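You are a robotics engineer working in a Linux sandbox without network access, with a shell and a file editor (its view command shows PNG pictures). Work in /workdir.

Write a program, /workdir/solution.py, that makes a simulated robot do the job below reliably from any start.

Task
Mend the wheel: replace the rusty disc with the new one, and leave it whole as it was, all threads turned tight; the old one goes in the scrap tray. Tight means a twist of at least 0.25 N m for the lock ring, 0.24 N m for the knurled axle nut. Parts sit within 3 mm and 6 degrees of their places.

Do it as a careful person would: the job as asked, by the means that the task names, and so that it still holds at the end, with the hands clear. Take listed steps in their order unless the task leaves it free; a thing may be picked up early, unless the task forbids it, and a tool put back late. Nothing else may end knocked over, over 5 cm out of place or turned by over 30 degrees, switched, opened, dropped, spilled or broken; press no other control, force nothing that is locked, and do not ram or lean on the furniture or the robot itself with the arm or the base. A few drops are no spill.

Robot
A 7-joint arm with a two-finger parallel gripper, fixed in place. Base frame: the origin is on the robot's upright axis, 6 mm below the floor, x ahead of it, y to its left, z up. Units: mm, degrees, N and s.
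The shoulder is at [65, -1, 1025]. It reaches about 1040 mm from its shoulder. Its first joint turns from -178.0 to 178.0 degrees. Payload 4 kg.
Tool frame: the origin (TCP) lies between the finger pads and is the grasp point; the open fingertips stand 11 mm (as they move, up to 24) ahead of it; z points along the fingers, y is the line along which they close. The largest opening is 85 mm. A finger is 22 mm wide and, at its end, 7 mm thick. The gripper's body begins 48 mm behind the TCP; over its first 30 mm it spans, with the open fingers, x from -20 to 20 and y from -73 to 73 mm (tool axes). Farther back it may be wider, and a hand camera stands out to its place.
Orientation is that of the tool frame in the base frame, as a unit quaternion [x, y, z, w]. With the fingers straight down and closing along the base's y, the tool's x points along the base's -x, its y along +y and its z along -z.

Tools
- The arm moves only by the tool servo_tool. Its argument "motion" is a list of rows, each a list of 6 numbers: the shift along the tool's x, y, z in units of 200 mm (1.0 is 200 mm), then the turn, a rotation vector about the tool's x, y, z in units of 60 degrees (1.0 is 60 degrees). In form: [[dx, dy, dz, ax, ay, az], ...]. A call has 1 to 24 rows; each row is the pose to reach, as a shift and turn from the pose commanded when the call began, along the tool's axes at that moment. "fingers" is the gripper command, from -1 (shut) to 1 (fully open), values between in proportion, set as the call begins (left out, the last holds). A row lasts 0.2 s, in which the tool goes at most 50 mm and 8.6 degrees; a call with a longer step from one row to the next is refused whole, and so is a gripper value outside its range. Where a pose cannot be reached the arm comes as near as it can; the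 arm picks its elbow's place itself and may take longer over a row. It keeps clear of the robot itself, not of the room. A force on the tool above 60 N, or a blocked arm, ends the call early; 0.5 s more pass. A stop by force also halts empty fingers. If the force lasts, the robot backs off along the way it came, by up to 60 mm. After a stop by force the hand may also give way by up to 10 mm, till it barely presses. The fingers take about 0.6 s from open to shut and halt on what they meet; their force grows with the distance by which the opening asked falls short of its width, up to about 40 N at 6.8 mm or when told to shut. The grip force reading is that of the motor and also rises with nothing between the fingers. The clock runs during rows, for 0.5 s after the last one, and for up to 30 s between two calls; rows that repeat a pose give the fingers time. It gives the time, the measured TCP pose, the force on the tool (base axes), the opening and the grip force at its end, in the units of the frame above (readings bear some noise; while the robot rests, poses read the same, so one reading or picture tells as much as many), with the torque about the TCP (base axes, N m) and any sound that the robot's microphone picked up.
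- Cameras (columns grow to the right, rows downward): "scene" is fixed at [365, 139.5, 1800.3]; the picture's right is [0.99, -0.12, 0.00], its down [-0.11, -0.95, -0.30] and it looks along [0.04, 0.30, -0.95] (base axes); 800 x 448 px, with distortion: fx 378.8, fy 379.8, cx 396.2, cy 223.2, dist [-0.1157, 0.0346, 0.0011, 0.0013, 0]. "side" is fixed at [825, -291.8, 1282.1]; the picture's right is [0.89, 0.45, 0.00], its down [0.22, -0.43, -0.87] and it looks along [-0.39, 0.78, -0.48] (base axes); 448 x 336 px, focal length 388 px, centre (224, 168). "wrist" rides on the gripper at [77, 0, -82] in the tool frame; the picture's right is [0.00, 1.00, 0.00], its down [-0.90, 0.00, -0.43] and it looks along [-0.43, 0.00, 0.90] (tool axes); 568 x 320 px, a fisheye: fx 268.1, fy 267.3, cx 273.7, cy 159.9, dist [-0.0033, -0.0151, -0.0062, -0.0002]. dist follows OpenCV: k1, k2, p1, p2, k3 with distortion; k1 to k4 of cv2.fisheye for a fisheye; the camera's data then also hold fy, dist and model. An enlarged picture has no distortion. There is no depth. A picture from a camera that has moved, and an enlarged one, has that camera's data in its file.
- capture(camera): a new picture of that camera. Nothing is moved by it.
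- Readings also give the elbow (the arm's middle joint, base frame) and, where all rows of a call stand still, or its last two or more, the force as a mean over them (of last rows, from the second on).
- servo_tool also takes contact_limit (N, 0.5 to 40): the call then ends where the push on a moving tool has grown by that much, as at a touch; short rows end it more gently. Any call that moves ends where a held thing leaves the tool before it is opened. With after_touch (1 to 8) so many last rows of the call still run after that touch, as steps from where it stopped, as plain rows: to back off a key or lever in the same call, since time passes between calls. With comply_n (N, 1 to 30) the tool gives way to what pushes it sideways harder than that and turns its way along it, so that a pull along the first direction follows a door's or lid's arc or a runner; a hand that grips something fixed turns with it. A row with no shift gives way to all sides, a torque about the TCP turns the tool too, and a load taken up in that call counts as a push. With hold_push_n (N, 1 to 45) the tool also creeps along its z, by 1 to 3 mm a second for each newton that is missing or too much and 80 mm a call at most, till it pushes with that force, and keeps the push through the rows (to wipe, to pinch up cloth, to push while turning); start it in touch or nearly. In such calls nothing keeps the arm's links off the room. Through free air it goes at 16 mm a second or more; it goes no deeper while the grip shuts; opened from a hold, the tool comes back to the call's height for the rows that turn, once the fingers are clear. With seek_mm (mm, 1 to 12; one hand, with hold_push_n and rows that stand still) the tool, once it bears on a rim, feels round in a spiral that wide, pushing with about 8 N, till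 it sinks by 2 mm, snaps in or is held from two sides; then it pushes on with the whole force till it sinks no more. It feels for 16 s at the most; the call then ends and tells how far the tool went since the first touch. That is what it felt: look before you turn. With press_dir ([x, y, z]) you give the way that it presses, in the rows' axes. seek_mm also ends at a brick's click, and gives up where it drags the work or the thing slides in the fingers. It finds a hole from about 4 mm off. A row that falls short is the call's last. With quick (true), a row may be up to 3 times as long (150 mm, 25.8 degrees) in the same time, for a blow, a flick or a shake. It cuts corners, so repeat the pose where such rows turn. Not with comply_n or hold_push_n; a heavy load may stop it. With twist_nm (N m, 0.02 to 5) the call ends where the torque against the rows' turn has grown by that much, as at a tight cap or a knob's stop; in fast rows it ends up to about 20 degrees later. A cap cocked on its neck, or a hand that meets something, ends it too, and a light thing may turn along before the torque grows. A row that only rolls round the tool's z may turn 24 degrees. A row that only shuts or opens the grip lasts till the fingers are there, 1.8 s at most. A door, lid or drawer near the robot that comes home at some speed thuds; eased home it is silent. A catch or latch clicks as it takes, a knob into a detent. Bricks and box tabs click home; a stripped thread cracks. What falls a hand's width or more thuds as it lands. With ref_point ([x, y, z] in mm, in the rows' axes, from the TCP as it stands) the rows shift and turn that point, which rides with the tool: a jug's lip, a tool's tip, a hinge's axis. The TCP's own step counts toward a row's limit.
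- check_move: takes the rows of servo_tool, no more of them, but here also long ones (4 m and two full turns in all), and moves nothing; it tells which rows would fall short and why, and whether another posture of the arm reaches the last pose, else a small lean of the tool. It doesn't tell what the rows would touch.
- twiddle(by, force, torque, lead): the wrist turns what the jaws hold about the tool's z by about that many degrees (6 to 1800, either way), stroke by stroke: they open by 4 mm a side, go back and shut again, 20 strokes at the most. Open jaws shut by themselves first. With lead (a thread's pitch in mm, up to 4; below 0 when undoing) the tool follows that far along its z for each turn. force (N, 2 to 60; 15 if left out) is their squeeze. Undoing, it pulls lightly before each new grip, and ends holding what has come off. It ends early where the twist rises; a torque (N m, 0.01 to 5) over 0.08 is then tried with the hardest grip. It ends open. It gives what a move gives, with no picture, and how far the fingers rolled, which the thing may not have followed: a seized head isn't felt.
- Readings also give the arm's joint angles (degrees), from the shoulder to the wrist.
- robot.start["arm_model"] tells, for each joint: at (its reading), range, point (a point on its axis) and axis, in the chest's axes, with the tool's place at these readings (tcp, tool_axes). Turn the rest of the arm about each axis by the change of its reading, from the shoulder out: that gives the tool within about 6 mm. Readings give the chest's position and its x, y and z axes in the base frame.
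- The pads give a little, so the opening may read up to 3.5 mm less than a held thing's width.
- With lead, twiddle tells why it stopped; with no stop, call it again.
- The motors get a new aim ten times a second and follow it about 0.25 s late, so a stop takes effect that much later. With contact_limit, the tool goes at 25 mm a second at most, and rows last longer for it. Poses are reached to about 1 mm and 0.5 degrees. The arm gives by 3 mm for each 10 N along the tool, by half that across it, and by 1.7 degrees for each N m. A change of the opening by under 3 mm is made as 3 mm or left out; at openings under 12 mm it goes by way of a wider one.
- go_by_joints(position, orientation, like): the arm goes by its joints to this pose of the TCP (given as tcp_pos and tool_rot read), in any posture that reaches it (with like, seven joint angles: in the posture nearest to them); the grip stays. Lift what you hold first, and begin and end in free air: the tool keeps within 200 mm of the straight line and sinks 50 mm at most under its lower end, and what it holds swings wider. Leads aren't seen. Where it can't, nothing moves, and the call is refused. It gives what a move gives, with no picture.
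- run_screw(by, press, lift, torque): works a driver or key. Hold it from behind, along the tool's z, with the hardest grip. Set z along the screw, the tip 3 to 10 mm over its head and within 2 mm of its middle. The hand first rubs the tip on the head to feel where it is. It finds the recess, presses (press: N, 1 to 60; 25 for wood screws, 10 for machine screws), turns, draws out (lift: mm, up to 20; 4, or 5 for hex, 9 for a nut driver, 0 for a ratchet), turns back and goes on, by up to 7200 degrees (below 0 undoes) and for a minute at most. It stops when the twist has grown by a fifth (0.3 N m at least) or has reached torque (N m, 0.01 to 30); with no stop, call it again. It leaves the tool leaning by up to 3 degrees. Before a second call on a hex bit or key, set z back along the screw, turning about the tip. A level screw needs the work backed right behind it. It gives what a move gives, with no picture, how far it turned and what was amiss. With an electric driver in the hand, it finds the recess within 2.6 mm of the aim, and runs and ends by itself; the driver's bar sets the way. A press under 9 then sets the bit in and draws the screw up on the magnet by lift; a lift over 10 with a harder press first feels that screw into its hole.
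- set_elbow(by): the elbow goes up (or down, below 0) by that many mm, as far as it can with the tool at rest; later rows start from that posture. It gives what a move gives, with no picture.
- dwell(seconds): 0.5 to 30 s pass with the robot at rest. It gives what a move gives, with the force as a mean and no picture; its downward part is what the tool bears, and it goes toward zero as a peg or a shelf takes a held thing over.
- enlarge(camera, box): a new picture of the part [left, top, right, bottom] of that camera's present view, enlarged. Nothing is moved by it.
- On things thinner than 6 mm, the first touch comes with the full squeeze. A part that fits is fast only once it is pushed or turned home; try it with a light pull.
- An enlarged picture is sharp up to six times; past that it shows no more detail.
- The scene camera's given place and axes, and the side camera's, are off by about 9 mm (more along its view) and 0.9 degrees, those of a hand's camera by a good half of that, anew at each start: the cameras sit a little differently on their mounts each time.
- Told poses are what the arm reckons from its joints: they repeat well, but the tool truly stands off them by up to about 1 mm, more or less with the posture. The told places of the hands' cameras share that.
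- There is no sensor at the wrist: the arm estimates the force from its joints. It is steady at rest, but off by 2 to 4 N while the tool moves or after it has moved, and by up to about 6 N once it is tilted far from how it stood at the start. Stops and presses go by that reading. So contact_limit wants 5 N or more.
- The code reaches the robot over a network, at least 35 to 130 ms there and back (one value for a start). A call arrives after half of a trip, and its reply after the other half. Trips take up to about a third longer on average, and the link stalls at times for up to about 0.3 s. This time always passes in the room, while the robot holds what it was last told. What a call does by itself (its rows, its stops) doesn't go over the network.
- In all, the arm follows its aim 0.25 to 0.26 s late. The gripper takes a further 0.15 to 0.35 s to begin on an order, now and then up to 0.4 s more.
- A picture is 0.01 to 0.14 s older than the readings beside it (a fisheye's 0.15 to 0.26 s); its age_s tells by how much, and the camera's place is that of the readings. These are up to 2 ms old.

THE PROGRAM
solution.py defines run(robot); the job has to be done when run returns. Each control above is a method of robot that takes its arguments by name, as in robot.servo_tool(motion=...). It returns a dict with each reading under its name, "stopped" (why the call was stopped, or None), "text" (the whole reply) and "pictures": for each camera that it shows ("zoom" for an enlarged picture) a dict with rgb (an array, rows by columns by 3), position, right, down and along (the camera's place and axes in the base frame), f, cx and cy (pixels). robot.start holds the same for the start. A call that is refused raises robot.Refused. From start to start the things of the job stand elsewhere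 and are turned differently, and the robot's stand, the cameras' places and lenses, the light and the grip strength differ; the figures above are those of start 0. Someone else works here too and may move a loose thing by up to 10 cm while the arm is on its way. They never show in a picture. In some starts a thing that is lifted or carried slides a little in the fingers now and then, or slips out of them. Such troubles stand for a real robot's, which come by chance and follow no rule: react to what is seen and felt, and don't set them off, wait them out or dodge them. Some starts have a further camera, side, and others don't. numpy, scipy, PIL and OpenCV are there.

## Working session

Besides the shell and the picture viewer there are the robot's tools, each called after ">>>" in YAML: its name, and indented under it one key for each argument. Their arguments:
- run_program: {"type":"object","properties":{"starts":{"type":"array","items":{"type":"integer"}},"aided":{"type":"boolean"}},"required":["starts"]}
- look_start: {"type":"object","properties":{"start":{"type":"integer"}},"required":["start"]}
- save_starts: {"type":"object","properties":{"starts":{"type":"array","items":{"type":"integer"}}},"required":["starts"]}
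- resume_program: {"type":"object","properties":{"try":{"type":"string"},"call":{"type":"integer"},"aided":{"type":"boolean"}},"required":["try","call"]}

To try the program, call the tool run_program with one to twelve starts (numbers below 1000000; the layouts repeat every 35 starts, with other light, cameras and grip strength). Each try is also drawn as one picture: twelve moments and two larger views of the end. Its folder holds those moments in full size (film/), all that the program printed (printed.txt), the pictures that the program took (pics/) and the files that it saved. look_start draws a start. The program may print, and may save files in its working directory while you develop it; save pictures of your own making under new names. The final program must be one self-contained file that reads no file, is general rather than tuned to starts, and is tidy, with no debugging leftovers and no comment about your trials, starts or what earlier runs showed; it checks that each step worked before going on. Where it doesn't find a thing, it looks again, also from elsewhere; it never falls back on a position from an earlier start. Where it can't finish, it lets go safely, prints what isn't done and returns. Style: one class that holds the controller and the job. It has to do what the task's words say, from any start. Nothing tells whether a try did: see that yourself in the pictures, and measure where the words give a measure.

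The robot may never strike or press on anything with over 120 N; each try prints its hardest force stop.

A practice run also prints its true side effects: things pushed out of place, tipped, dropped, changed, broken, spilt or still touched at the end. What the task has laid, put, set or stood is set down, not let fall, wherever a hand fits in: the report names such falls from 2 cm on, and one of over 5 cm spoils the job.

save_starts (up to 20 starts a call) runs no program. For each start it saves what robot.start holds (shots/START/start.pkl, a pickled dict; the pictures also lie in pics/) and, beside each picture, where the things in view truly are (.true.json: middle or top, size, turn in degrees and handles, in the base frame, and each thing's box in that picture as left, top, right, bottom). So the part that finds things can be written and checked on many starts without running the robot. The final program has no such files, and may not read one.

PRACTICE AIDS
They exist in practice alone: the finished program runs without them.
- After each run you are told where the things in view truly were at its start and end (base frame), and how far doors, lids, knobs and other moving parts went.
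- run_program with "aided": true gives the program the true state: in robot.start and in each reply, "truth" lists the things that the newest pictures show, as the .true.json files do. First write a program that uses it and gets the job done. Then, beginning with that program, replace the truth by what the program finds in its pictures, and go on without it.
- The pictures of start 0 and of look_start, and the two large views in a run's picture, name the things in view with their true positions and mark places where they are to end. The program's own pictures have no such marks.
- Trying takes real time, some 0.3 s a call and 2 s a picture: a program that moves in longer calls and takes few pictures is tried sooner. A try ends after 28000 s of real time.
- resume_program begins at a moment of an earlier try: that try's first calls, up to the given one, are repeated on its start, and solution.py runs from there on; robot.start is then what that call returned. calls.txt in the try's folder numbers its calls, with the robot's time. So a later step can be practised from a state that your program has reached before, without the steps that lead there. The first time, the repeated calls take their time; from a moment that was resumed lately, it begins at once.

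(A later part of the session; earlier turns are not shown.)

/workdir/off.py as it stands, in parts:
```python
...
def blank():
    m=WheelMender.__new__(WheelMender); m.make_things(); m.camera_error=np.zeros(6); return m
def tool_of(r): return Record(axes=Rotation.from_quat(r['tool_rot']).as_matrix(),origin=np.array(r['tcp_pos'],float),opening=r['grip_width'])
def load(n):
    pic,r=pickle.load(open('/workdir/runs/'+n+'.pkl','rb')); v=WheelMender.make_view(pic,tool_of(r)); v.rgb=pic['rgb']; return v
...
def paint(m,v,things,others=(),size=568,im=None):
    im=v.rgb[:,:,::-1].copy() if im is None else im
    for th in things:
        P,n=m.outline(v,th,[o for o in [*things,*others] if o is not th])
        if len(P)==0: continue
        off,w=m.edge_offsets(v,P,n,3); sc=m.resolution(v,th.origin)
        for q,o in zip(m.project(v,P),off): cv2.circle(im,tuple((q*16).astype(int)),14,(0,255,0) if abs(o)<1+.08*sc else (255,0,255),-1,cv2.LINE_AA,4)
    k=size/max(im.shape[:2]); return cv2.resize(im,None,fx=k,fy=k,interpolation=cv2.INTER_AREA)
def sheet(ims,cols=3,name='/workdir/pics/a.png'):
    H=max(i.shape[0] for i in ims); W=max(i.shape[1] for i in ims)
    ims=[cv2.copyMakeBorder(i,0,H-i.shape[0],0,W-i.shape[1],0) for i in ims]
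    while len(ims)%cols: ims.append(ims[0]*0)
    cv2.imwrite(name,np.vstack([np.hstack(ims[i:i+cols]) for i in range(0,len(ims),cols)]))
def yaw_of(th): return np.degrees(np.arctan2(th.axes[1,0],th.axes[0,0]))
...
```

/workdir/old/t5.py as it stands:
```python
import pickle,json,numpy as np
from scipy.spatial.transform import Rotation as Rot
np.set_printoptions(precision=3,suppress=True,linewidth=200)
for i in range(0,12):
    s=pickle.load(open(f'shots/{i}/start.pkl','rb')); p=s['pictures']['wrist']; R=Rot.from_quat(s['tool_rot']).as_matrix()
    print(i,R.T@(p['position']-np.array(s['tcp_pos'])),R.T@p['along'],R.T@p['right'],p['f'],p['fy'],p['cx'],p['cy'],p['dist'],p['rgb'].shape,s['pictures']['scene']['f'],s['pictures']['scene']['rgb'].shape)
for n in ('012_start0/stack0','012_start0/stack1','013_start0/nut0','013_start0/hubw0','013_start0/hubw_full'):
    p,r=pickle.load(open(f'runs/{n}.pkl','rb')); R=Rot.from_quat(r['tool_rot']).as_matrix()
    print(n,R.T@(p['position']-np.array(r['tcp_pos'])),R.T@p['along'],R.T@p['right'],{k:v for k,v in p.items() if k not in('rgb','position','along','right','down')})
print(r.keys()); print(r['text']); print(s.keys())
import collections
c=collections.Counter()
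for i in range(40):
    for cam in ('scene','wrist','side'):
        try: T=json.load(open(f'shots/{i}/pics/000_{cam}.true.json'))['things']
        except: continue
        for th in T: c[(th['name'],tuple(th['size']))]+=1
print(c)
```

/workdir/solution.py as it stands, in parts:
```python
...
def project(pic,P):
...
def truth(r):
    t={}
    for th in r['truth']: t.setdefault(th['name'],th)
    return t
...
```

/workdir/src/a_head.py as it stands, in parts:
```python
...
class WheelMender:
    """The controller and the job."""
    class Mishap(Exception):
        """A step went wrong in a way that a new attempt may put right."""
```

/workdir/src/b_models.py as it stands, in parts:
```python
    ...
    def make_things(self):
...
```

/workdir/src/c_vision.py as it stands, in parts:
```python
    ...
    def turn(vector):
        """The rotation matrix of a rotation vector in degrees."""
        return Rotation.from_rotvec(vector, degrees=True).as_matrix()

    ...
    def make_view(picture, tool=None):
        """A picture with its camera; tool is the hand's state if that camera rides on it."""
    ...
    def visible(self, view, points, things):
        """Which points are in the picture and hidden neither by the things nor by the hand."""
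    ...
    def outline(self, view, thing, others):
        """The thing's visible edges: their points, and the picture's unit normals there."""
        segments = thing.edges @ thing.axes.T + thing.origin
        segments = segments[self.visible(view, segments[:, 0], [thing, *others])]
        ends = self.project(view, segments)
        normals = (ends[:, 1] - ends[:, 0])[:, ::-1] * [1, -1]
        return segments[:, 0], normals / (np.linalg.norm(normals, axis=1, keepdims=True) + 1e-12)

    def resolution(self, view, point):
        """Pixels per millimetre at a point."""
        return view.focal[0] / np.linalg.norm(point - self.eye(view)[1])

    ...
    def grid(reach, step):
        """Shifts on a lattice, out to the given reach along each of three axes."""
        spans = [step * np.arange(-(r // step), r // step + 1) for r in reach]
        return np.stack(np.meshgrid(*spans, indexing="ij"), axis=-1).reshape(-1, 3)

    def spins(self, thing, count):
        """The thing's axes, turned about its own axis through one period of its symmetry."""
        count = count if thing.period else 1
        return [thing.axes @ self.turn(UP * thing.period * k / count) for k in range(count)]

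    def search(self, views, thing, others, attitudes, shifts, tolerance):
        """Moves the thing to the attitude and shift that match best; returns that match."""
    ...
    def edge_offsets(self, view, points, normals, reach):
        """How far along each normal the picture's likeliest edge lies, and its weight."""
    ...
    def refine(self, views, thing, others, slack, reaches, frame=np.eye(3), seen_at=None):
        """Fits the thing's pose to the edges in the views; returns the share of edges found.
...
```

```bash
cd /workdir && df -h . | tail -1; du -sh runs/*; cat > src/d_motion.py <<'E'
    # ---------------------------------------------------------------- moving

    @staticmethod
    def wrap(angle, period=360.0):
        return (angle + period / 2) % period - period / 2

    @staticmethod
    def bearing(vector):
        return np.degrees(np.arctan2(vector[1], vector[0]))

    def heading(self, point):
        """The direction of a point from the arm's first joint."""
        return self.bearing(point - self.shoulder)

    def distance(self, point):
        """The level distance of points from the arm's first joint."""
        return np.linalg.norm((point - self.shoulder)[..., :2], axis=-1)

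    def attitude(self, yaw, lean=0.0):
        """Tool axes with the camera towards yaw and the fingers leaning that way too."""
        return self.turn(UP * yaw) @ self.turn([180, 0, 0]) @ self.turn([0, lean, 0])

    def note(self, reply):
        """Keeps a reply's readings; a held part rides with the tool."""
        self.reading = reply
        self.tool = Record(axes=Rotation.from_quat(reply["tool_rot"]).as_matrix(),
                           origin=np.array(reply["tcp_pos"], float), opening=reply["grip_width"])
        if self.held:
            self.held.axes = self.tool.axes @ self.hold.axes
            self.held.origin = self.tool.origin + self.tool.axes @ self.hold.origin

    def adopt_pose(self):
        """Takes the measured pose as the commanded one, with the yaw on the wrist's own turn."""
        axes = self.tool.axes
        near = self.heading(self.tool.origin) + self.reading["joint angles"][6]
        self.aim = Record(origin=self.tool.origin.copy(), axes=axes, count=1,
                          yaw=near + self.wrap(self.bearing(axes[:, 1]) + 90 - near),
                          lean=np.degrees(np.arctan2(axes[2, 0], -axes[2, 2])))

    def servo(self, rows, **options):
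        """Runs rows of shifts (mm) and turns (degrees); returns False if a limit ended them."""
        motion = np.array(rows, float) / [200, 200, 200, 60, 60, 60]
        self.note(self.robot.servo_tool(motion=motion.tolist(), **options))
        stop = self.reading["stopped"] or ""
        if "measured" in stop or "out of reach" in self.reading["text"]:
            self.adopt_pose()
        if "out of reach" in self.reading["text"]:
            raise self.Mishap("a pose was out of reach")
        if self.held and ("left the tool" in stop or self.tool.opening < self.held.width - 8):
            part, self.held = self.held, None
            raise self.Mishap(f"the {part.name} slipped out of the fingers")
        if stop and "asked" not in stop:
            raise self.Mishap(stop)
        return not stop

    def move(self, point=None, yaw=None, lean=None, step=45.0, **options):
        """Moves along a straight line; returns False if a touch ended the move."""
        aim = self.aim
        goal = np.r_[aim.origin if point is None else point,
                     aim.yaw if yaw is None else yaw, aim.lean if lean is None else lean]
        while True:
            start = np.r_[aim.origin, aim.yaw, aim.lean]
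            way = goal - start
            count = int(max(np.linalg.norm(way[:3]) / step, np.linalg.norm(way[3:]) / 8)) + 1
            poses = [start + way * k / count for k in range(1, min(count, 20) + 1)]
            rows = [np.r_[(pose[:3] - aim.origin) @ aim.axes, Rotation.from_matrix(
                aim.axes.T @ self.attitude(*pose[3:])).as_rotvec(degrees=True)] for pose in poses]
            arrived, end = self.servo(rows, **options), poses[-1]
            if not arrived:
                done = (self.tool.origin - aim.origin) @ way[:3] / (way[:3] @ way[:3] + 1e-9)
                end, aim.count = start + way * np.clip(done, 0, 1), 1
            aim.origin, (aim.yaw, aim.lean), aim.axes = end[:3], end[3:], self.attitude(*end[3:])
            if not arrived or count <= 20:
                return arrived

    def roll(self, angle, rise=0.0, step=23.0, **options):
        """Turns the upright tool anticlockwise seen from above; False if a twist ended it."""
        count = int(abs(angle) / step) + 1
        rows = [np.array([0, 0, -rise, 0, 0, -angle]) * k / count for k in range(1, count + 1)]
        if not self.servo(rows, **options):
            return False
        self.aim.origin = self.aim.origin - self.aim.axes[:, 2] * rise
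        self.aim.axes, self.aim.yaw = self.aim.axes @ self.turn(-UP * angle), self.aim.yaw + angle
        return True

    def set_opening(self, opening):
        self.servo([np.zeros(6)], fingers=float(np.clip(opening / 42.5 - 1, -1, 1)))

    def look(self, point=None, radius=None):
        """A view from the hand: all of it, or enlarged round a point."""
        self.note(self.robot.dwell(seconds=0.5))
        if point is None:
            picture = self.robot.capture(camera="wrist")["pictures"]["wrist"]
            return self.make_view(picture, self.tool)
        lens = self.lens
        lens.axes = self.tool.axes @ self.mount.axes
        lens.origin = self.tool.origin + self.tool.axes @ self.mount.origin
        size = np.array(lens.image.shape[1::-1])
        half = min(max(radius * self.resolution(lens, point), 45), size[1] // 2)
        middle = np.clip(self.project(lens, point), half, size - half)
        box = [int(value) for value in (*(middle - half), *(middle + half))]
        picture = self.robot.enlarge(camera="wrist", box=box)["pictures"]["zoom"]
        return self.make_view(picture, self.tool)

    def __init__(self, robot):
        self.robot = robot
        self.held = self.hold = None
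        self.camera_error = np.zeros(6)
        self.shoulder = np.array([60.0, 0.0, 1025.0])
        self.make_things()
        self.note(robot.dwell(seconds=0.5))
        self.adopt_pose()
        self.lens = self.look()
        self.mount = Record(axes=self.tool.axes.T @ self.lens.axes,
                            origin=(self.lens.origin - self.tool.origin) @ self.tool.axes)

E
cat > spy.py <<'E'


import pickle, time as _time
np.set_printoptions(precision=2, suppress=True, linewidth=200)
class Spy:
    def __init__(s, robot):
        s._r = robot; s.start = robot.start; s.Refused = robot.Refused; s.views = []; s.last = None; s.n = 0; s.truth = {}; s.quiet = False
    def __getattr__(s, name):
        f = getattr(s._r, name)
        def call(**kw):
            r = f(**kw); s.n += 1
            for th in r.get('truth', []) or []:
                if 'centre' in th or th['name'] not in s.truth: s.truth[th['name']] = th
            if 'tcp_pos' in r:
                s.last = {k: v for k, v in r.items() if k not in ('pictures', 'truth')}
                if name != 'dwell':
                    R = Rotation.from_quat(r['tool_rot']).as_matrix()
                    o = {k: (round(v, 2) if isinstance(v, float) else v) for k, v in kw.items() if k != 'motion'}
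                    print('  #%d %.0fs' % (s.n, r['time']), r['tcp_pos'], 'y%.1f' % (np.degrees(np.arctan2(R[1, 1], R[0, 1])) + 90), 'tilt', np.degrees(R[:2, 2]).round(1), 'j7', r['joint angles'][6], 'F', r['wrist_force'], 'Tz', r['wrist_torque'][2], 'g', r['grip_width'], r['grip_force'], o if o else '')
                std = ('time', 'tcp_pos', 'tool_rot', 'wrist_force', 'wrist_torque', 'grip_width', 'grip_force', 'joint angles', 'elbow', 'chest', 'joints allow', 'mean force', 'stops so far', 'truth')
                for l in r['text'].split('\n'):
                    if not l.startswith(std): print('      |', l[:300].replace("; the commanded pose now lies on the row's line, as far along as the tool got", ''))
            for cam, p in (r.get('pictures') or {}).items():
                print('  #%d picture %d %s' % (s.n, len(s.views), cam))
                s.views.append((cam, {k: v for k, v in p.items() if k != 'rgb'}, s.last, r.get('truth')))
                pickle.dump(s.views, open('views.pkl', 'wb'))
            return r
        return call
E
cat > body.py <<'E'

def run(robot):
    m = WheelMender(Spy(robot))
    W = np.array([437.4, 534.6, 746]); m.set_opening(85)
    def views(P, zc, rad, plan):
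        P = np.array([*P, 746.]); h = m.heading(P)
        m.move(np.r_[m.aim.origin[:2], 746 + 190]); m.move(P + UP * 190, h + plan[0][0], 0)
        for y, x, yy, z, lean in plan:
            m.move(P + UP * z + m.attitude(h + y) @ [x, yy, 0], h + y, lean)
            m.look(P + UP * zc, rad)
    plan = [(100, 0, 0, 70, 0), (100, -70, 0, 70, 0), (100, -40, 45, 100, 0), (10, -40, -45, 100, 0), (10, 0, 0, 70, 0), (10, 15, 0, 110, 0), (-80, 0, 0, 70, 0), (-80, -75, 0, 90, 0)]
    views([239.7, 600], 7, 30, plan)
    views([200.3, 660], 12, 30, plan)
    views([539.6, 358.5], 7, 35, [(y - 20, x, yy, z + 15, l) for y, x, yy, z, l in plan])
    views(W[:2], 90, 55, [(120, 0, 0, 165, 0), (120, -70, 0, 175, 0), (60, -40, 45, 175, 0), (0, 0, 0, 165, 0), (0, -30, -50, 200, 0), (-120, 0, 0, 165, 0), (-120, 0, 0, 130, 0), (0, 0, 0, 130, 0), (120, 0, 0, 130, 0)])
    m.move(W + UP * 200)
E
cat > mk.sh <<'E'
#!/bin/sh
cd /workdir && cat src/[a-y]_*.py spy.py ${1:-body.py} > solution.py && python3 -c "import ast;ast.parse(open('solution.py').read())"
E
chmod +x mk.sh && ./mk.sh
```

```text
/dev/vda        252G  1.8G   80G   3% /
16M	runs/003_start0
14M	runs/004_start0
17M	runs/005_start0
26M	runs/006_start0
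21M	runs/007_start0
12M	runs/008_start0
17M	runs/009_start0
12M	runs/010_start0
13M	runs/011_start0
20M	runs/012_start0
39M	runs/013_start0
```

>>> resume_program:
  try: "runs/007_start0"
  call: 159
  aided: true

```text
start 0: the program ran to its end; ended at 410 s after 114 calls; force stops 0; side effects: none; picture: runs/014_start0/film.png
truly, at the start (base frame, mm): rear scooter wheel middle [436.0, 535.0, 818.0], turned -58.0 degrees; new disc middle [261.0, 804.0, 752.0], turned 123.0 degrees; axle spacer middle [436.0, 535.0, 851.0], turned -58.0 degrees; lock ring middle [436.0, 535.0, 832.0], turned 171.0 degrees; knurled axle nut middle [436.0, 535.0, 870.0], turned 46.0 degrees; rusty disc middle [436.0, 535.0, 819.0], turned -58.0 degrees; scrap tray top [640.0, 230.0, 750.0], turned -67.0 degrees
truly, at the end (base frame, mm): rear scooter wheel middle [436.0, 535.0, 818.0], turned -58.0 degrees; new disc middle [261.0, 804.0, 752.0], turned 123.0 degrees; axle spacer middle [200.0, 660.0, 758.0], turned -59.0 degrees; lock ring middle [539.0, 359.0, 752.0], turned -125.0 degrees; knurled axle nut middle [239.0, 600.0, 753.0], turned -75.0 degrees; rusty disc middle [638.0, 230.0, 756.0], turned -87.0 degrees; scrap tray top [640.0, 230.0, 750.0], turned -67.0 degrees; leaflet middle [734.0, 718.0, 879.0], turned -41.0 degrees; scrap tray middle [640.0, 230.0, 760.0], turned -67.0 degrees
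, 0.0] Tz -0.04 g 84.8 0.1 
  #62 picture 17 zoom
  #63 346s [572.2, 295.6, 831.3] y116.6 tilt [ 0.  -0.2] j7 96.8 F [-1.3, -1.0, -0.3] Tz -0.08 g 84.8 0.1 
  #65 picture 18 zoom
  #66 349s [597.5, 343.7, 861.6] y116.7 tilt [-0.1 -0.1] j7 92.1 F [-0.9, -0.8, -0.3] Tz -0.1 g 84.8 0.0 
  #68 picture 19 zoom
  #69 353s [484.4, 381.4, 862.0] y26.8 tilt [0.3 0.3] j7 6.5 F [0.1, 1.1, -0.7] Tz -0.14 g 84.8 0.1 
  #71 picture 20 zoom
  #72 355s [539.7, 359.0, 831.6] y26.6 tilt [-0.   0.1] j7 10.9 F [-0.7, -0.9, 0.6] Tz 0.02 g 84.8 0.0 
  #74 picture 21 zoom
  #75 357s [553.7, 365.7, 872.4] y26.5 tilt [0.1 0. ] j7 8.4 F [-0.9, 0.4, -0.9] Tz 0.02 g 84.8 0.1 
  #77 picture 22 zoom
  #78 361s [539.8, 358.5, 831.6] y-63.3 tilt [0.  0.3] j7 -70.6 F [-0.3, 0.2, -0.3] Tz -0.02 g 84.8 0.0 
  #80 picture 23 zoom
  #81 364s [506.1, 425.3, 851.2] y-63.2 tilt [0.2 0.1] j7 -79.7 F [0.4, -0.5, -1.1] Tz -0.03 g 84.8 0.3 
  #83 picture 24 zoom
  #84 367s [506.0, 425.6, 935.4] y-63.2 tilt [0.1 0.1] j7 -83.7 F [1.9, 0.8, -0.7] Tz -0.03 g 84.8 0.1 
  #85 371s [460.5, 498.2, 935.4] y95.6 tilt [-0.1  0.1] j7 55.2 F [-0.4, 0.1, -1.3] Tz -0.04 g 84.8 0.1 
  #86 374s [437.8, 534.9, 936.2] y174.6 tilt [0.1 0.1] j7 124.4 F [1.0, -0.1, -0.7] Tz -0.13 g 84.8 0.0 
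  #87 376s [438.1, 534.5, 911.9] y174.6 tilt [ 0.1 -0. ] j7 124.6 F [-0.5, 0.3, 0.0] Tz -0.12 g 84.8 0.0 
  #89 picture 25 zoom
  #90 379s [507.0, 528.8, 921.9] y174.6 tilt [0.1 0.1] j7 127.3 F [0.9, 0.0, -1.5] Tz -0.02 g 84.8 0.1 
  #92 picture 26 zoom
  #93 383s [495.2, 517.9, 922.3] y114.7 tilt [0. 0.] j7 70.7 F [0.1, 0.1, -1.1] Tz 0.0 g 84.8 0.0 
  #95 picture 27 zoom
  #96 386s [437.6, 534.6, 911.8] y54.8 tilt [-0.2 -0.1] j7 11.2 F [-0.3, -0.2, -2.1] Tz -0.1 g 84.8 0.1 
  #98 picture 28 zoom
  #99 389s [380.5, 538.9, 945.5] y54.8 tilt [ 0.2 -0. ] j7 7.6 F [-1.6, -0.7, 0.0] Tz -0.08 g 84.8 0.1 
  #101 picture 29 zoom
  #102 395s [437.6, 535.3, 911.8] y-65.2 tilt [0.1 0.1] j7 -102.3 F [-0.9, -0.4, 0.2] Tz -0.08 g 84.8 0.0 
  #104 picture 30 zoom
  #105 397s [438.1, 535.3, 876.7] y-65.2 tilt [0.1 0.1] j7 -100.4 F [1.4, -0.4, -0.8] Tz -0.06 g 84.8 0.0 
  #107 picture 31 zoom
  #108 402s [437.6, 535.6, 876.7] y55.0 tilt [ 0.1 -0.1] j7 12.0 F [0.1, 0.8, -1.4] Tz -0.04 g 84.8 0.0 
  #110 picture 32 zoom
  #111 407s [438.1, 535.1, 877.1] y174.8 tilt [0.2 0.2] j7 122.8 F [-0.3, -0.8, -0.6] Tz -0.09 g 84.8 0.0 
  #113 picture 33 zoom
  #114 410s [437.5, 534.6, 946.9] y174.5 tilt [0.2 0.1] j7 121.9 F [1.0, -0.2, -2.2] Tz -0.13 g 84.8 0.0
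```

```bash
cd /workdir && cat >> off.py <<'E'
def run_views(run):
    L=pickle.load(open(f'/workdir/runs/{run}/views.pkl','rb'))
    files=sorted(glob.glob(f'/workdir/runs/{run}/pics/*.png')); files=[f for f in files if not f.split('/')[-1].startswith('000_')]
    files.sort(key=lambda f:int(f.split('/')[-1].split('_')[0])); files=files[len(files)-len(L):]
    def get(k):
        cam,p,r,tr=L[k]; p=dict(p,rgb=cv2.imread(files[k])[:,:,::-1].copy())
        v=WheelMender.make_view(p,tool_of(r) if np.linalg.norm(np.array(p['position'])-r['tcp_pos'])<150 else None); v.rgb=p['rgb']; v.truth={t['name']:t for t in tr or []}; v.file=files[k]; v.r=r; return v
    get.n=len(L); return get
def bundle(m,obs,x0,sig,reaches):
    # obs: (view, fn) ; fn(x) sets calibration etc. and returns (thing, others)
    x=np.array(x0,float); x0=x.copy(); sig=np.array(sig,float)
    for reach in reaches:
        rows=[]
        for v,fn,idx in obs:
            th,ot=fn(x); seg=th.edges@th.axes.T+th.origin; ok=m.visible(v,seg[:,0],[th,*ot]); P,n=m.outline(v,th,ot)
            sc=m.resolution(v,th.origin); span=max(3,int(reach*sc)+2); off,w=m.edge_offsets(v,P,n,span); u=m.project(v,P)
            J=np.zeros((len(P),len(x)))
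            for j in idx:
                y=x.copy(); y[j]+=.01; th,ot=fn(y); J[:,j]=((m.project(v,th.edges[ok,0]@th.axes.T+th.origin)-u)*n).sum(1)/.01
            rows.append((J,off,w,np.full(len(P),max(.5,span/6))))
        J,off,w,sp=(np.concatenate(p) for p in zip(*rows)); dx=np.zeros(len(x))
        for soft in (3,3,1,1,1,1):
            e=(J@dx-off)/(soft*sp); Wt=J.T*(w/(1+e**2)); A=Wt@J+np.diag(sig**-2.); dx=np.linalg.solve(A,Wt@off-(x-x0)/sig**2)
        x=x+dx
    print('n',len(off),'med',np.median(np.abs(off)),'in1',(np.abs(off)<1).mean())
    return x,np.sqrt(np.diag(np.linalg.inv(A)))
E
cat > t3.py <<'E'
from off import *
m=blank(); m.camera_error=np.load('cal0.npy'); G=run_views('014_start0'); print(G.n)
V={'nut':[G(k) for k in range(1,9)],'sp':[G(k) for k in range(9,17)],'ring':[G(k) for k in range(17,25)],'hub':[G(k) for k in range(25,34)],'stack':[load(f'012_start0/stack{k}') for k in range(6)]}
pickle.dump(V,open('/tmp/V.pkl','wb'))
ims=[]
for n,p,P in (('nut',m.nut,[239,600]),('sp',m.spacer,[200,660]),('ring',m.ring,[538,360])):
    for v in V[n]:
        p.origin=np.array([*P,746.]); p.axes=np.eye(3)
        s=m.search([v],p,[],m.spins(p,1),m.grid((20,20,0),2),2); s2=m.search([v],p,[],m.spins(p,6),m.grid((2,2,2),.5),.7); 
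        q=m.refine([v],p,[],[3,3,3,1e-3,1e-3,5],(.6,.4,.3,.2)); print(n,'%.2f %.2f %.2f'%(s,s2,q),p.origin,yaw_of(p)%(p.period or 1),(p.origin-v.tool.origin)@v.tool.axes)
    ims+=[paint(m,V[n][k],[p],size=400) for k in (0,1,2,5)]
ims+=[cv2.resize(V['hub'][k].rgb[:,:,::-1],(400,400)) for k in (0,1,2,6)]
sheet(ims,4)
E
python3 t3.py
```

```text
34
nut 0.82 0.85 0.81 [240.52 599.95 745.92] 23.603277996770757 [-0.12 -0.77 70.88]
nut 0.85 0.90 0.87 [240.62 600.76 745.37] 23.601136853271445 [70.    0.17 70.84]
nut 0.79 0.86 0.82 [240.04 600.23 745.54] 23.58477964565759 [ 40.08 -44.81 100.58]
nut 0.76 0.87 0.83 [239.98 598.86 745.94] 23.549033442320468 [38.03 44.86 99.96]
nut 0.78 0.86 0.79 [239.24 599.31 745.84] 23.54506556499665 [-0.91 -0.98 69.96]
nut 0.80 0.87 0.79 [239.29 599.48 745.91] 23.528605846456973 [-16.05  -0.97 110.34]
nut 0.77 0.82 0.80 [238.6  600.58 745.92] 23.56647582860772 [-1.77  0.03 70.28]
nut 0.87 0.91 0.87 [238.67 599.44 745.95] 23.589809438690693 [74.06  0.97 90.49]
sp 0.90 0.90 0.86 [201.07 659.78 746.32] 0.9075100960131784 [ 0.15 -0.67 69.98]
sp 0.85 0.91 0.95 [201.11 660.75 746.29] 0.9639403081155847 [69.47 -0.39 70.67]
sp 0.84 0.85 0.90 [200.34 660.36 746.17] 0.4831449507807599 [ 39.68 -44.9  100.22]
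sp 0.81 0.86 0.88 [200.85 658.54 747.18] 0.8629877137361252 [37.09 45.48 99.83]
sp 0.96 0.91 0.86 [200.26 659.33 746.45] 0.4527114745030637 [-1.28 -0.1  70.85]
sp 0.96 0.92 0.87 [199.97 659.43 746.56] 0.43248829349893103 [-16.15  -0.4  110.52]
sp 0.89 0.86 0.82 [199.59 660.53 746.35] 0.6580783127787154 [-0.45  0.32 70.55]
sp 0.94 0.94 0.94 [199.58 659.36 746.79] 0.9536525446368198 [73.1   1.81 89.44]
ring 0.65 0.90 0.80 [539.88 357.79 745.92] 11.682624257985207 [-0.3  -0.68 85.38]
ring 0.61 0.94 0.83 [540.59 358.32 745.82] 11.663799376954206 [68.88 -0.17 86.27]
ring 0.65 0.85 0.82 [540.08 358.8  745.54] 11.64312319678996 [ 39.27 -44.79 116.42]
ring 0.65 0.86 0.83 [538.61 357.8  745.76] 11.645343454441813 [ 36.8   45.4  116.25]
ring 0.68 0.89 0.78 [538.73 358.29 745.59] 11.622275570702424 [-1.44 -0.11 86.2 ]
ring 0.68 0.89 0.80 [538.78 358.7  745.34] 11.620443770591098 [-16.32  -0.61 126.72]
ring 0.62 0.85 0.78 [539.52 359.75 745.55] 11.660745745578756 [-0.87  0.02 86.35]
ring 0.65 0.94 0.88 [538.93 359.17 746.02] 11.658694504637882 [ 74.52   1.12 105.8 ]
```

View /workdir/pics/a.png

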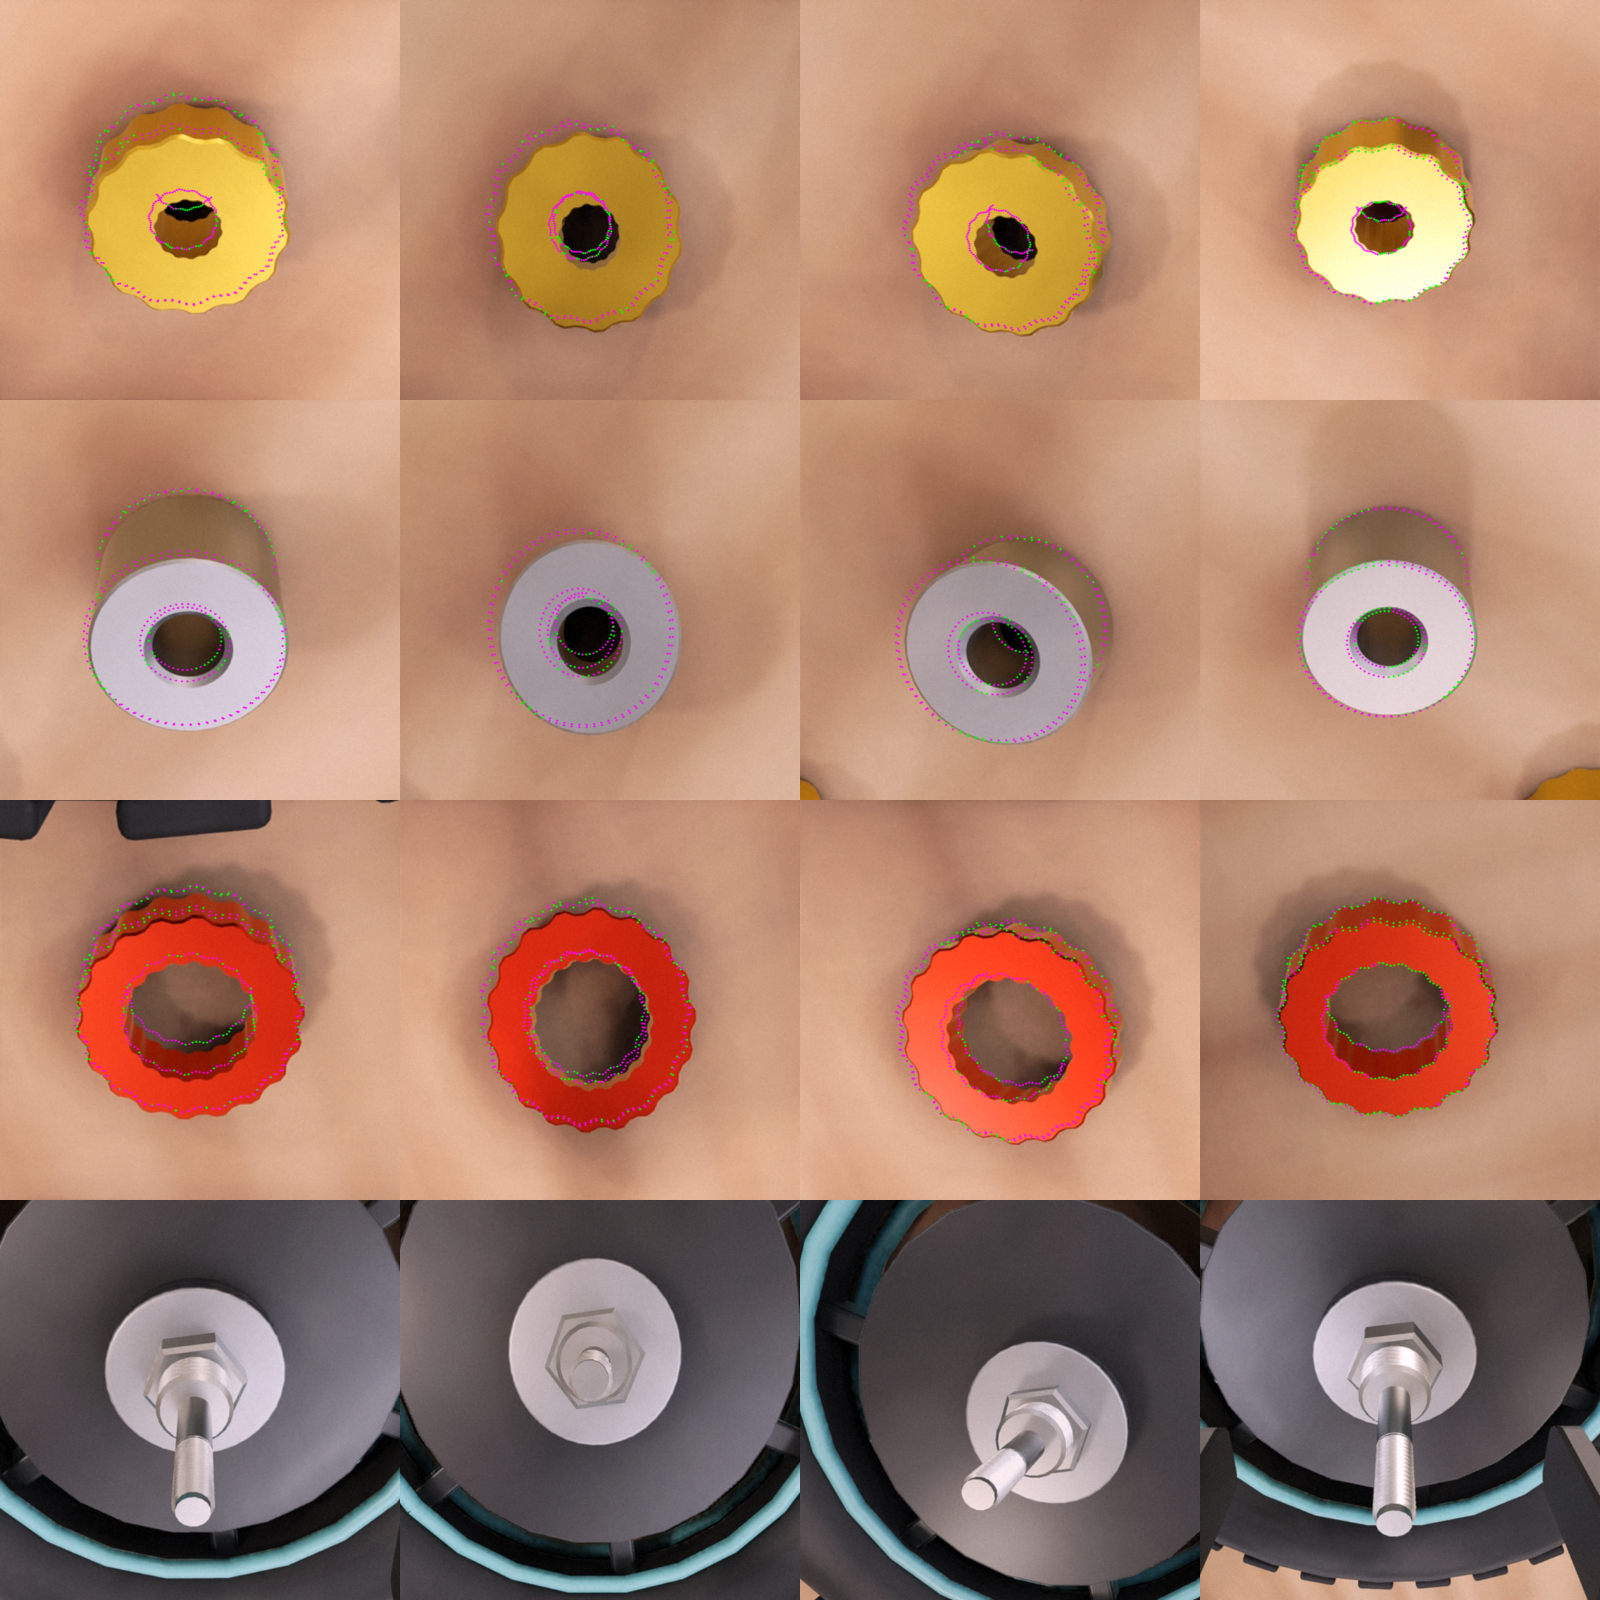

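```bash
cd /workdir && cat > t4.py <<'E'
from off import *
m=blank(); m.camera_error=np.load('cal0.npy'); V=pickle.load(open('/tmp/V.pkl','rb'))
C=m.circle; ims=[]
def solve(name,p,P,d0,model,sd,spin=6):
    poses=[]
    for v in V[name]:
        p.edges=model(np.array(d0)); p.origin=np.array([*P,746.]); p.axes=np.eye(3) if name!='hub' else m.turn(UP*2)
        m.search([v],p,[],m.spins(p,1),m.grid((6,6,0),1),1.5); m.search([v],p,[],m.spins(p,spin),m.grid((2,2,2),.5),.7); m.refine([v],p,[],[3,3,3,1e-3,1e-3,5],(.6,.4,.3,.2)); poses+=[*p.origin,yaw_of(p)]
    nd=len(d0)
    def mk(k):
        def fn(x):
            q=x[nd+4*k:nd+4*k+4]; p.edges=model(x[:nd]); p.origin=q[:3]; p.axes=m.turn(UP*q[3]); return p,[]
        return fn
    obs=[(v,mk(k),list(range(nd))+list(range(nd+4*k,nd+4*k+4))) for k,v in enumerate(V[name])]
    x,s=bundle(m,obs,list(d0)+poses,list(sd)+[2,2,2,3]*len(obs),(.8,.6,.4,.3,.2,.2,.15))
    print(name,x[:nd],s[:nd]); print(x[nd:].reshape(-1,4))
    for k in (0,2,5 if name!='hub' else 1): ims.append(paint(m,obs[k][0],[obs[k][1](x)[0]],size=520))
def fl(n):
    def model(d):
        ro,ri,h,c1,c2,hb,rb,zb=d
        return np.vstack([C(ro-c1,h,6*n,flutes=n),C(ro,h-c2,6*n,flutes=n),C(ri,h,6*n,flutes=n),C(ro,hb,6*n,flutes=n),C(ri,zb,6*n,flutes=n)])
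    return model
solve('nut',m.nut,[239.6,600],[15.6,5.2,13,.5,.5,.5,5.2,.8],fl(14),[1e-3,.3,1e-3,.3,.3,.5,.3,.5])
solve('ring',m.ring,[539.4,358.5],[20.475,12.1,12,.5,.5,.5,12.1,.8],fl(18),[1e-3,.3,1e-3,.3,.3,.5,.3,.5])
def sp(d):
    ro,ri,h,c1,c2,hb,ci,cz=d
    return np.vstack([C(ro-c1,h,72),C(ro,h-c2,72),C(ri+ci,h,48),C(ri,h-cz,48),C(ro,hb,72)])
solve('sp',m.spacer,[200.3,660],[15,5.4,24,.5,.5,.5,1.24,1.24],sp,[1e-3,.3,1e-3,.3,.3,.5,.3,.3])
sheet(ims,3)
E
python3 t4.py; python3 - <<'E'
import pickle,cv2,sys
sys.path.insert(0,'/workdir')
V=pickle.load(open('/tmp/V.pkl','rb'))
import numpy as np
a=[cv2.resize(V['hub'][k].rgb[130:430,130:430,::-1] if k!=2 else V['hub'][k].rgb[220:520,190:490,::-1],(750,750),interpolation=cv2.INTER_CUBIC) for k in (0,1,2,3)]
cv2.imwrite('/workdir/pics/b.png',np.vstack([np.hstack(a[:2]),np.hstack(a[2:])]))
E
```

```text
n 2682 med 0.2425035685300827 in1 0.9075316927665921
nut [15.6   5.16 13.    0.47  0.65  0.4   5.2   0.91] [0.   0.01 0.   0.01 0.02 0.05 0.3  0.03]
[[240.13 600.02 746.65  -2.09]
 [240.55 600.78 746.22  -2.12]
 [239.84 600.53 746.57  -2.14]
 [239.77 599.13 746.95  -2.15]
 [239.3  599.66 746.51  23.55]
 [239.35 599.85 746.66  -2.15]
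 [239.05 600.51 746.76  23.59]
 [238.71 599.42 746.95  23.58]]
n 3515 med 0.34425514936447144 in1 0.8785206258890469
ring [20.47 12.05 12.    0.43  0.56  0.3  12.1   1.  ] [0.   0.01 0.   0.01 0.03 0.05 0.3  0.03]
[[539.72 358.14 746.7   11.67]
 [540.58 358.39 746.62  11.65]
 [540.19 359.08 746.49  11.67]
 [538.7  358.09 746.72  11.63]
 [539.07 358.43 746.35  11.63]
 [539.17 358.87 746.28  11.64]
 [539.68 359.43 746.28  11.69]
 [538.94 359.13 746.96  11.67]]
n 2144 med 0.1546557992696762 in1 0.9137126865671642
sp [15.    5.41 24.    0.5   0.65  0.02  1.24  1.24] [0.   0.01 0.   0.01 0.03 0.07 0.01 0.02]
[[201.13 659.77 746.24  -0.08]
 [201.11 660.74 746.35   0.05]
 [200.37 660.32 746.11  -0.26]
 [200.89 658.5  747.09  -0.14]
 [200.25 659.2  746.26  -0.56]
 [199.96 659.24 746.24  -0.45]
 [199.48 660.54 746.2   -0.44]
 [199.58 659.36 746.87   0.07]]
```

View /workdir/pics/b.png

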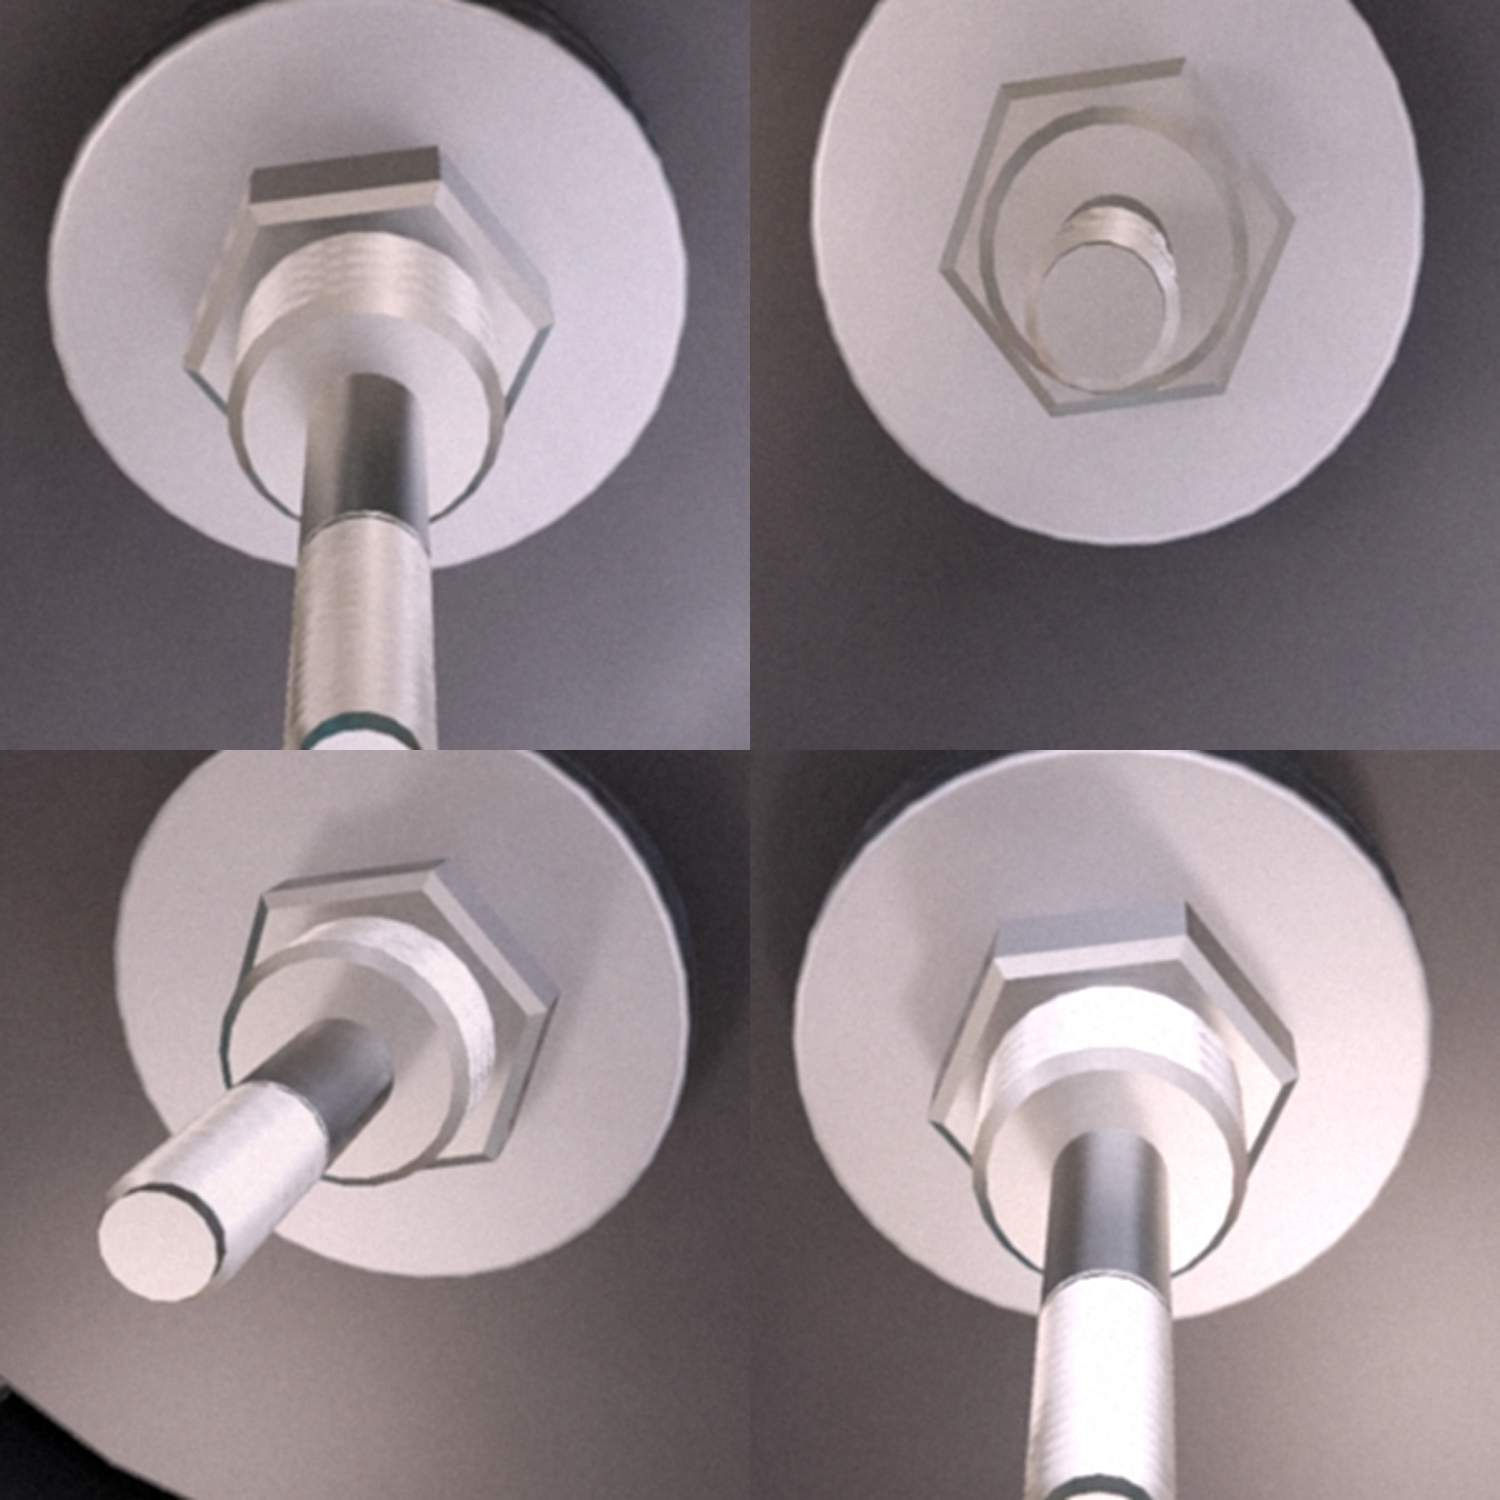

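```bash
cd /workdir && python3 - <<'E'
s=open('t4.py').read()
a=s.index("solve('nut'"); b=s.index('sheet(ims')
s=s[:a]+'''
Pg=m.polygon
def hub(d):
    rf,af,zh,af2,zh2,rt,zt,rt2,zt2,rtip=d
    return np.vstack([C(rf,66.7,72),Pg(6,af,67,8),Pg(6,af,zh,8),Pg(6,af2,zh2,8),C(rt,zt,48),C(rt2,zt2,48),C(rtip,143,48)])
m.wheel.solids=[(0,13,0,76),(0,12,0,92),(0,5,0,142.5)]
solve('hub',m.wheel,[437.5,534.7],[30,28,76,25.5,77.3,12,92,11,93,4.47],hub,[1e-3,1,1,1,1,.5,.5,.5,1e-3,.2],spin=12)
'''+s[b:]
s=s.replace("(.8,.6,.4,.3,.2,.2,.15)","(1.5,1.2,1,.8,.6,.4,.3,.2,.2,.15)").replace("m.search([v],p,[],m.spins(p,spin),m.grid((2,2,2),.5),.7); ","")
open('t5.py','w').write(s)
E
python3 t5.py
```

```text
n 2680 med 0.4313105195760727 in1 0.7100746268656717
hub [30.   29.17 77.28 26.39 79.28 11.57 92.45 11.5  93.    3.94] [0.   0.04 0.08 0.04 0.08 0.02 0.05 0.02 0.   0.01]
[[436.   534.25 748.63   0.89]
 [437.67 535.35 750.57   1.2 ]
 [437.8  535.99 749.38   1.31]
 [437.73 535.87 749.11   1.09]
 [437.01 530.2  740.38   0.  ]
 [437.88 533.53 748.87   1.12]
 [438.   533.53 748.09   0.92]
 [437.33 535.6  748.24   1.07]
 [436.07 534.61 747.72   1.02]]
```

View /workdir/pics/a.png

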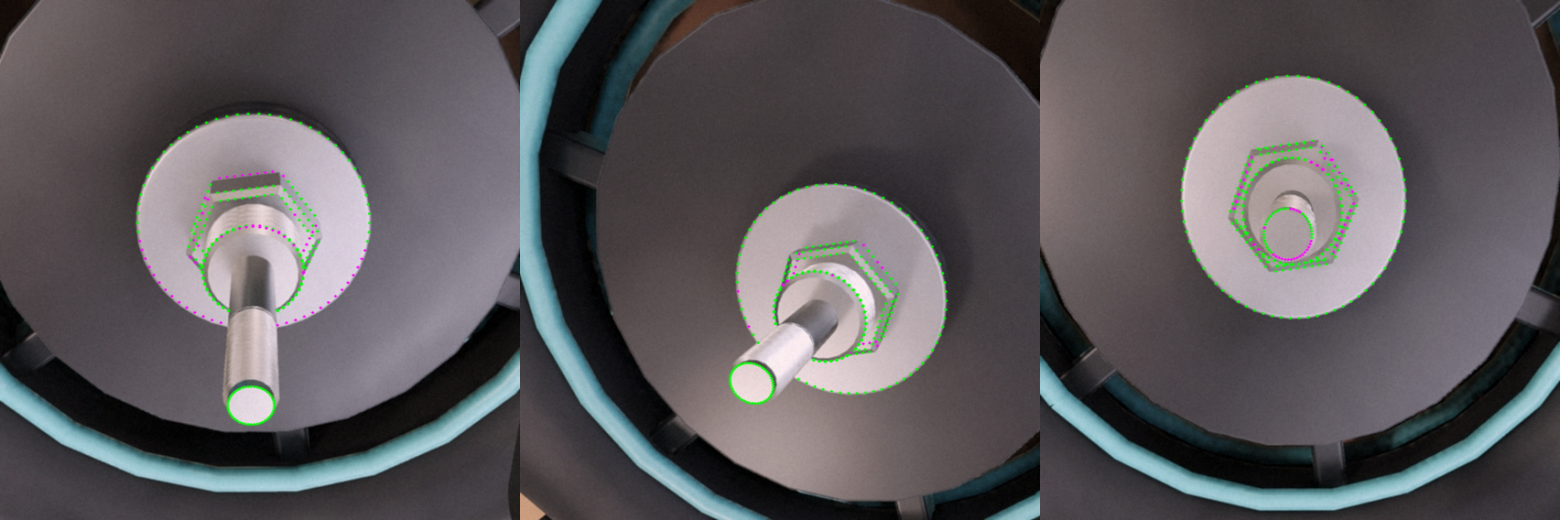

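```bash
cd /workdir && python3 - <<'E'
s=open('t5.py').read()
s=s.replace("poses+=[*p.origin,yaw_of(p)]","poses+=[437.4,534.7,746.3,1.1]").replace("[2,2,2,3]*len","[.5,.5,.15,.3]*len")
s=s.replace("rf,af,zh,af2,zh2,rt,zt,rt2,zt2,rtip=d","rf,af,zh,af2,zh2,rt,zt,rt2,zt2,rtip,zf,ztip,zb=d").replace("C(rf,66.7,72)","C(rf,zf,72)").replace("C(rtip,143,48)","C(rtip,ztip,48)").replace("Pg(6,af,67,8)","Pg(6,af,zb,8)")
s=s.replace("[30,28,76,25.5,77.3,12,92,11,93,4.47],hub,[1e-3,1,1,1,1,.5,.5,.5,1e-3,.2]","[30.5,29.5,78,26.8,80,12,92,10.7,93.5,4,66.7,143,67],hub,[1,1,1,1,1,.1,.5,.3,.5,.2,1,.5,1]").replace("(1.5,1.2,1,.8,.6,.4,.3,.2,.2,.15)","(1.2,1,.8,.6,.4,.3,.2,.2,.15,.15)")
open('t5.py','w').write(s)
E
python3 t5.py
```

```text
n 2685 med 0.1996382772922516 in1 0.8986964618249534
hub [ 30.67  29.93  77.02  26.95  78.83  11.8   92.11  10.43  93.64   4.01  66.76 143.55  67.72] [0.04 0.05 0.21 0.05 0.21 0.02 0.19 0.02 0.19 0.01 0.22 0.13 0.24]
[[437.37 534.07 746.24   1.12]
 [437.91 535.25 746.35   1.13]
 [437.26 534.84 746.32   1.13]
 [436.81 534.64 746.39   1.07]
 [436.6  533.61 746.35   1.1 ]
 [437.3  534.88 746.33   1.15]
 [437.46 534.82 746.28   1.14]
 [436.52 534.48 746.43   1.1 ]
 [437.36 534.43 746.05   1.1 ]]
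```

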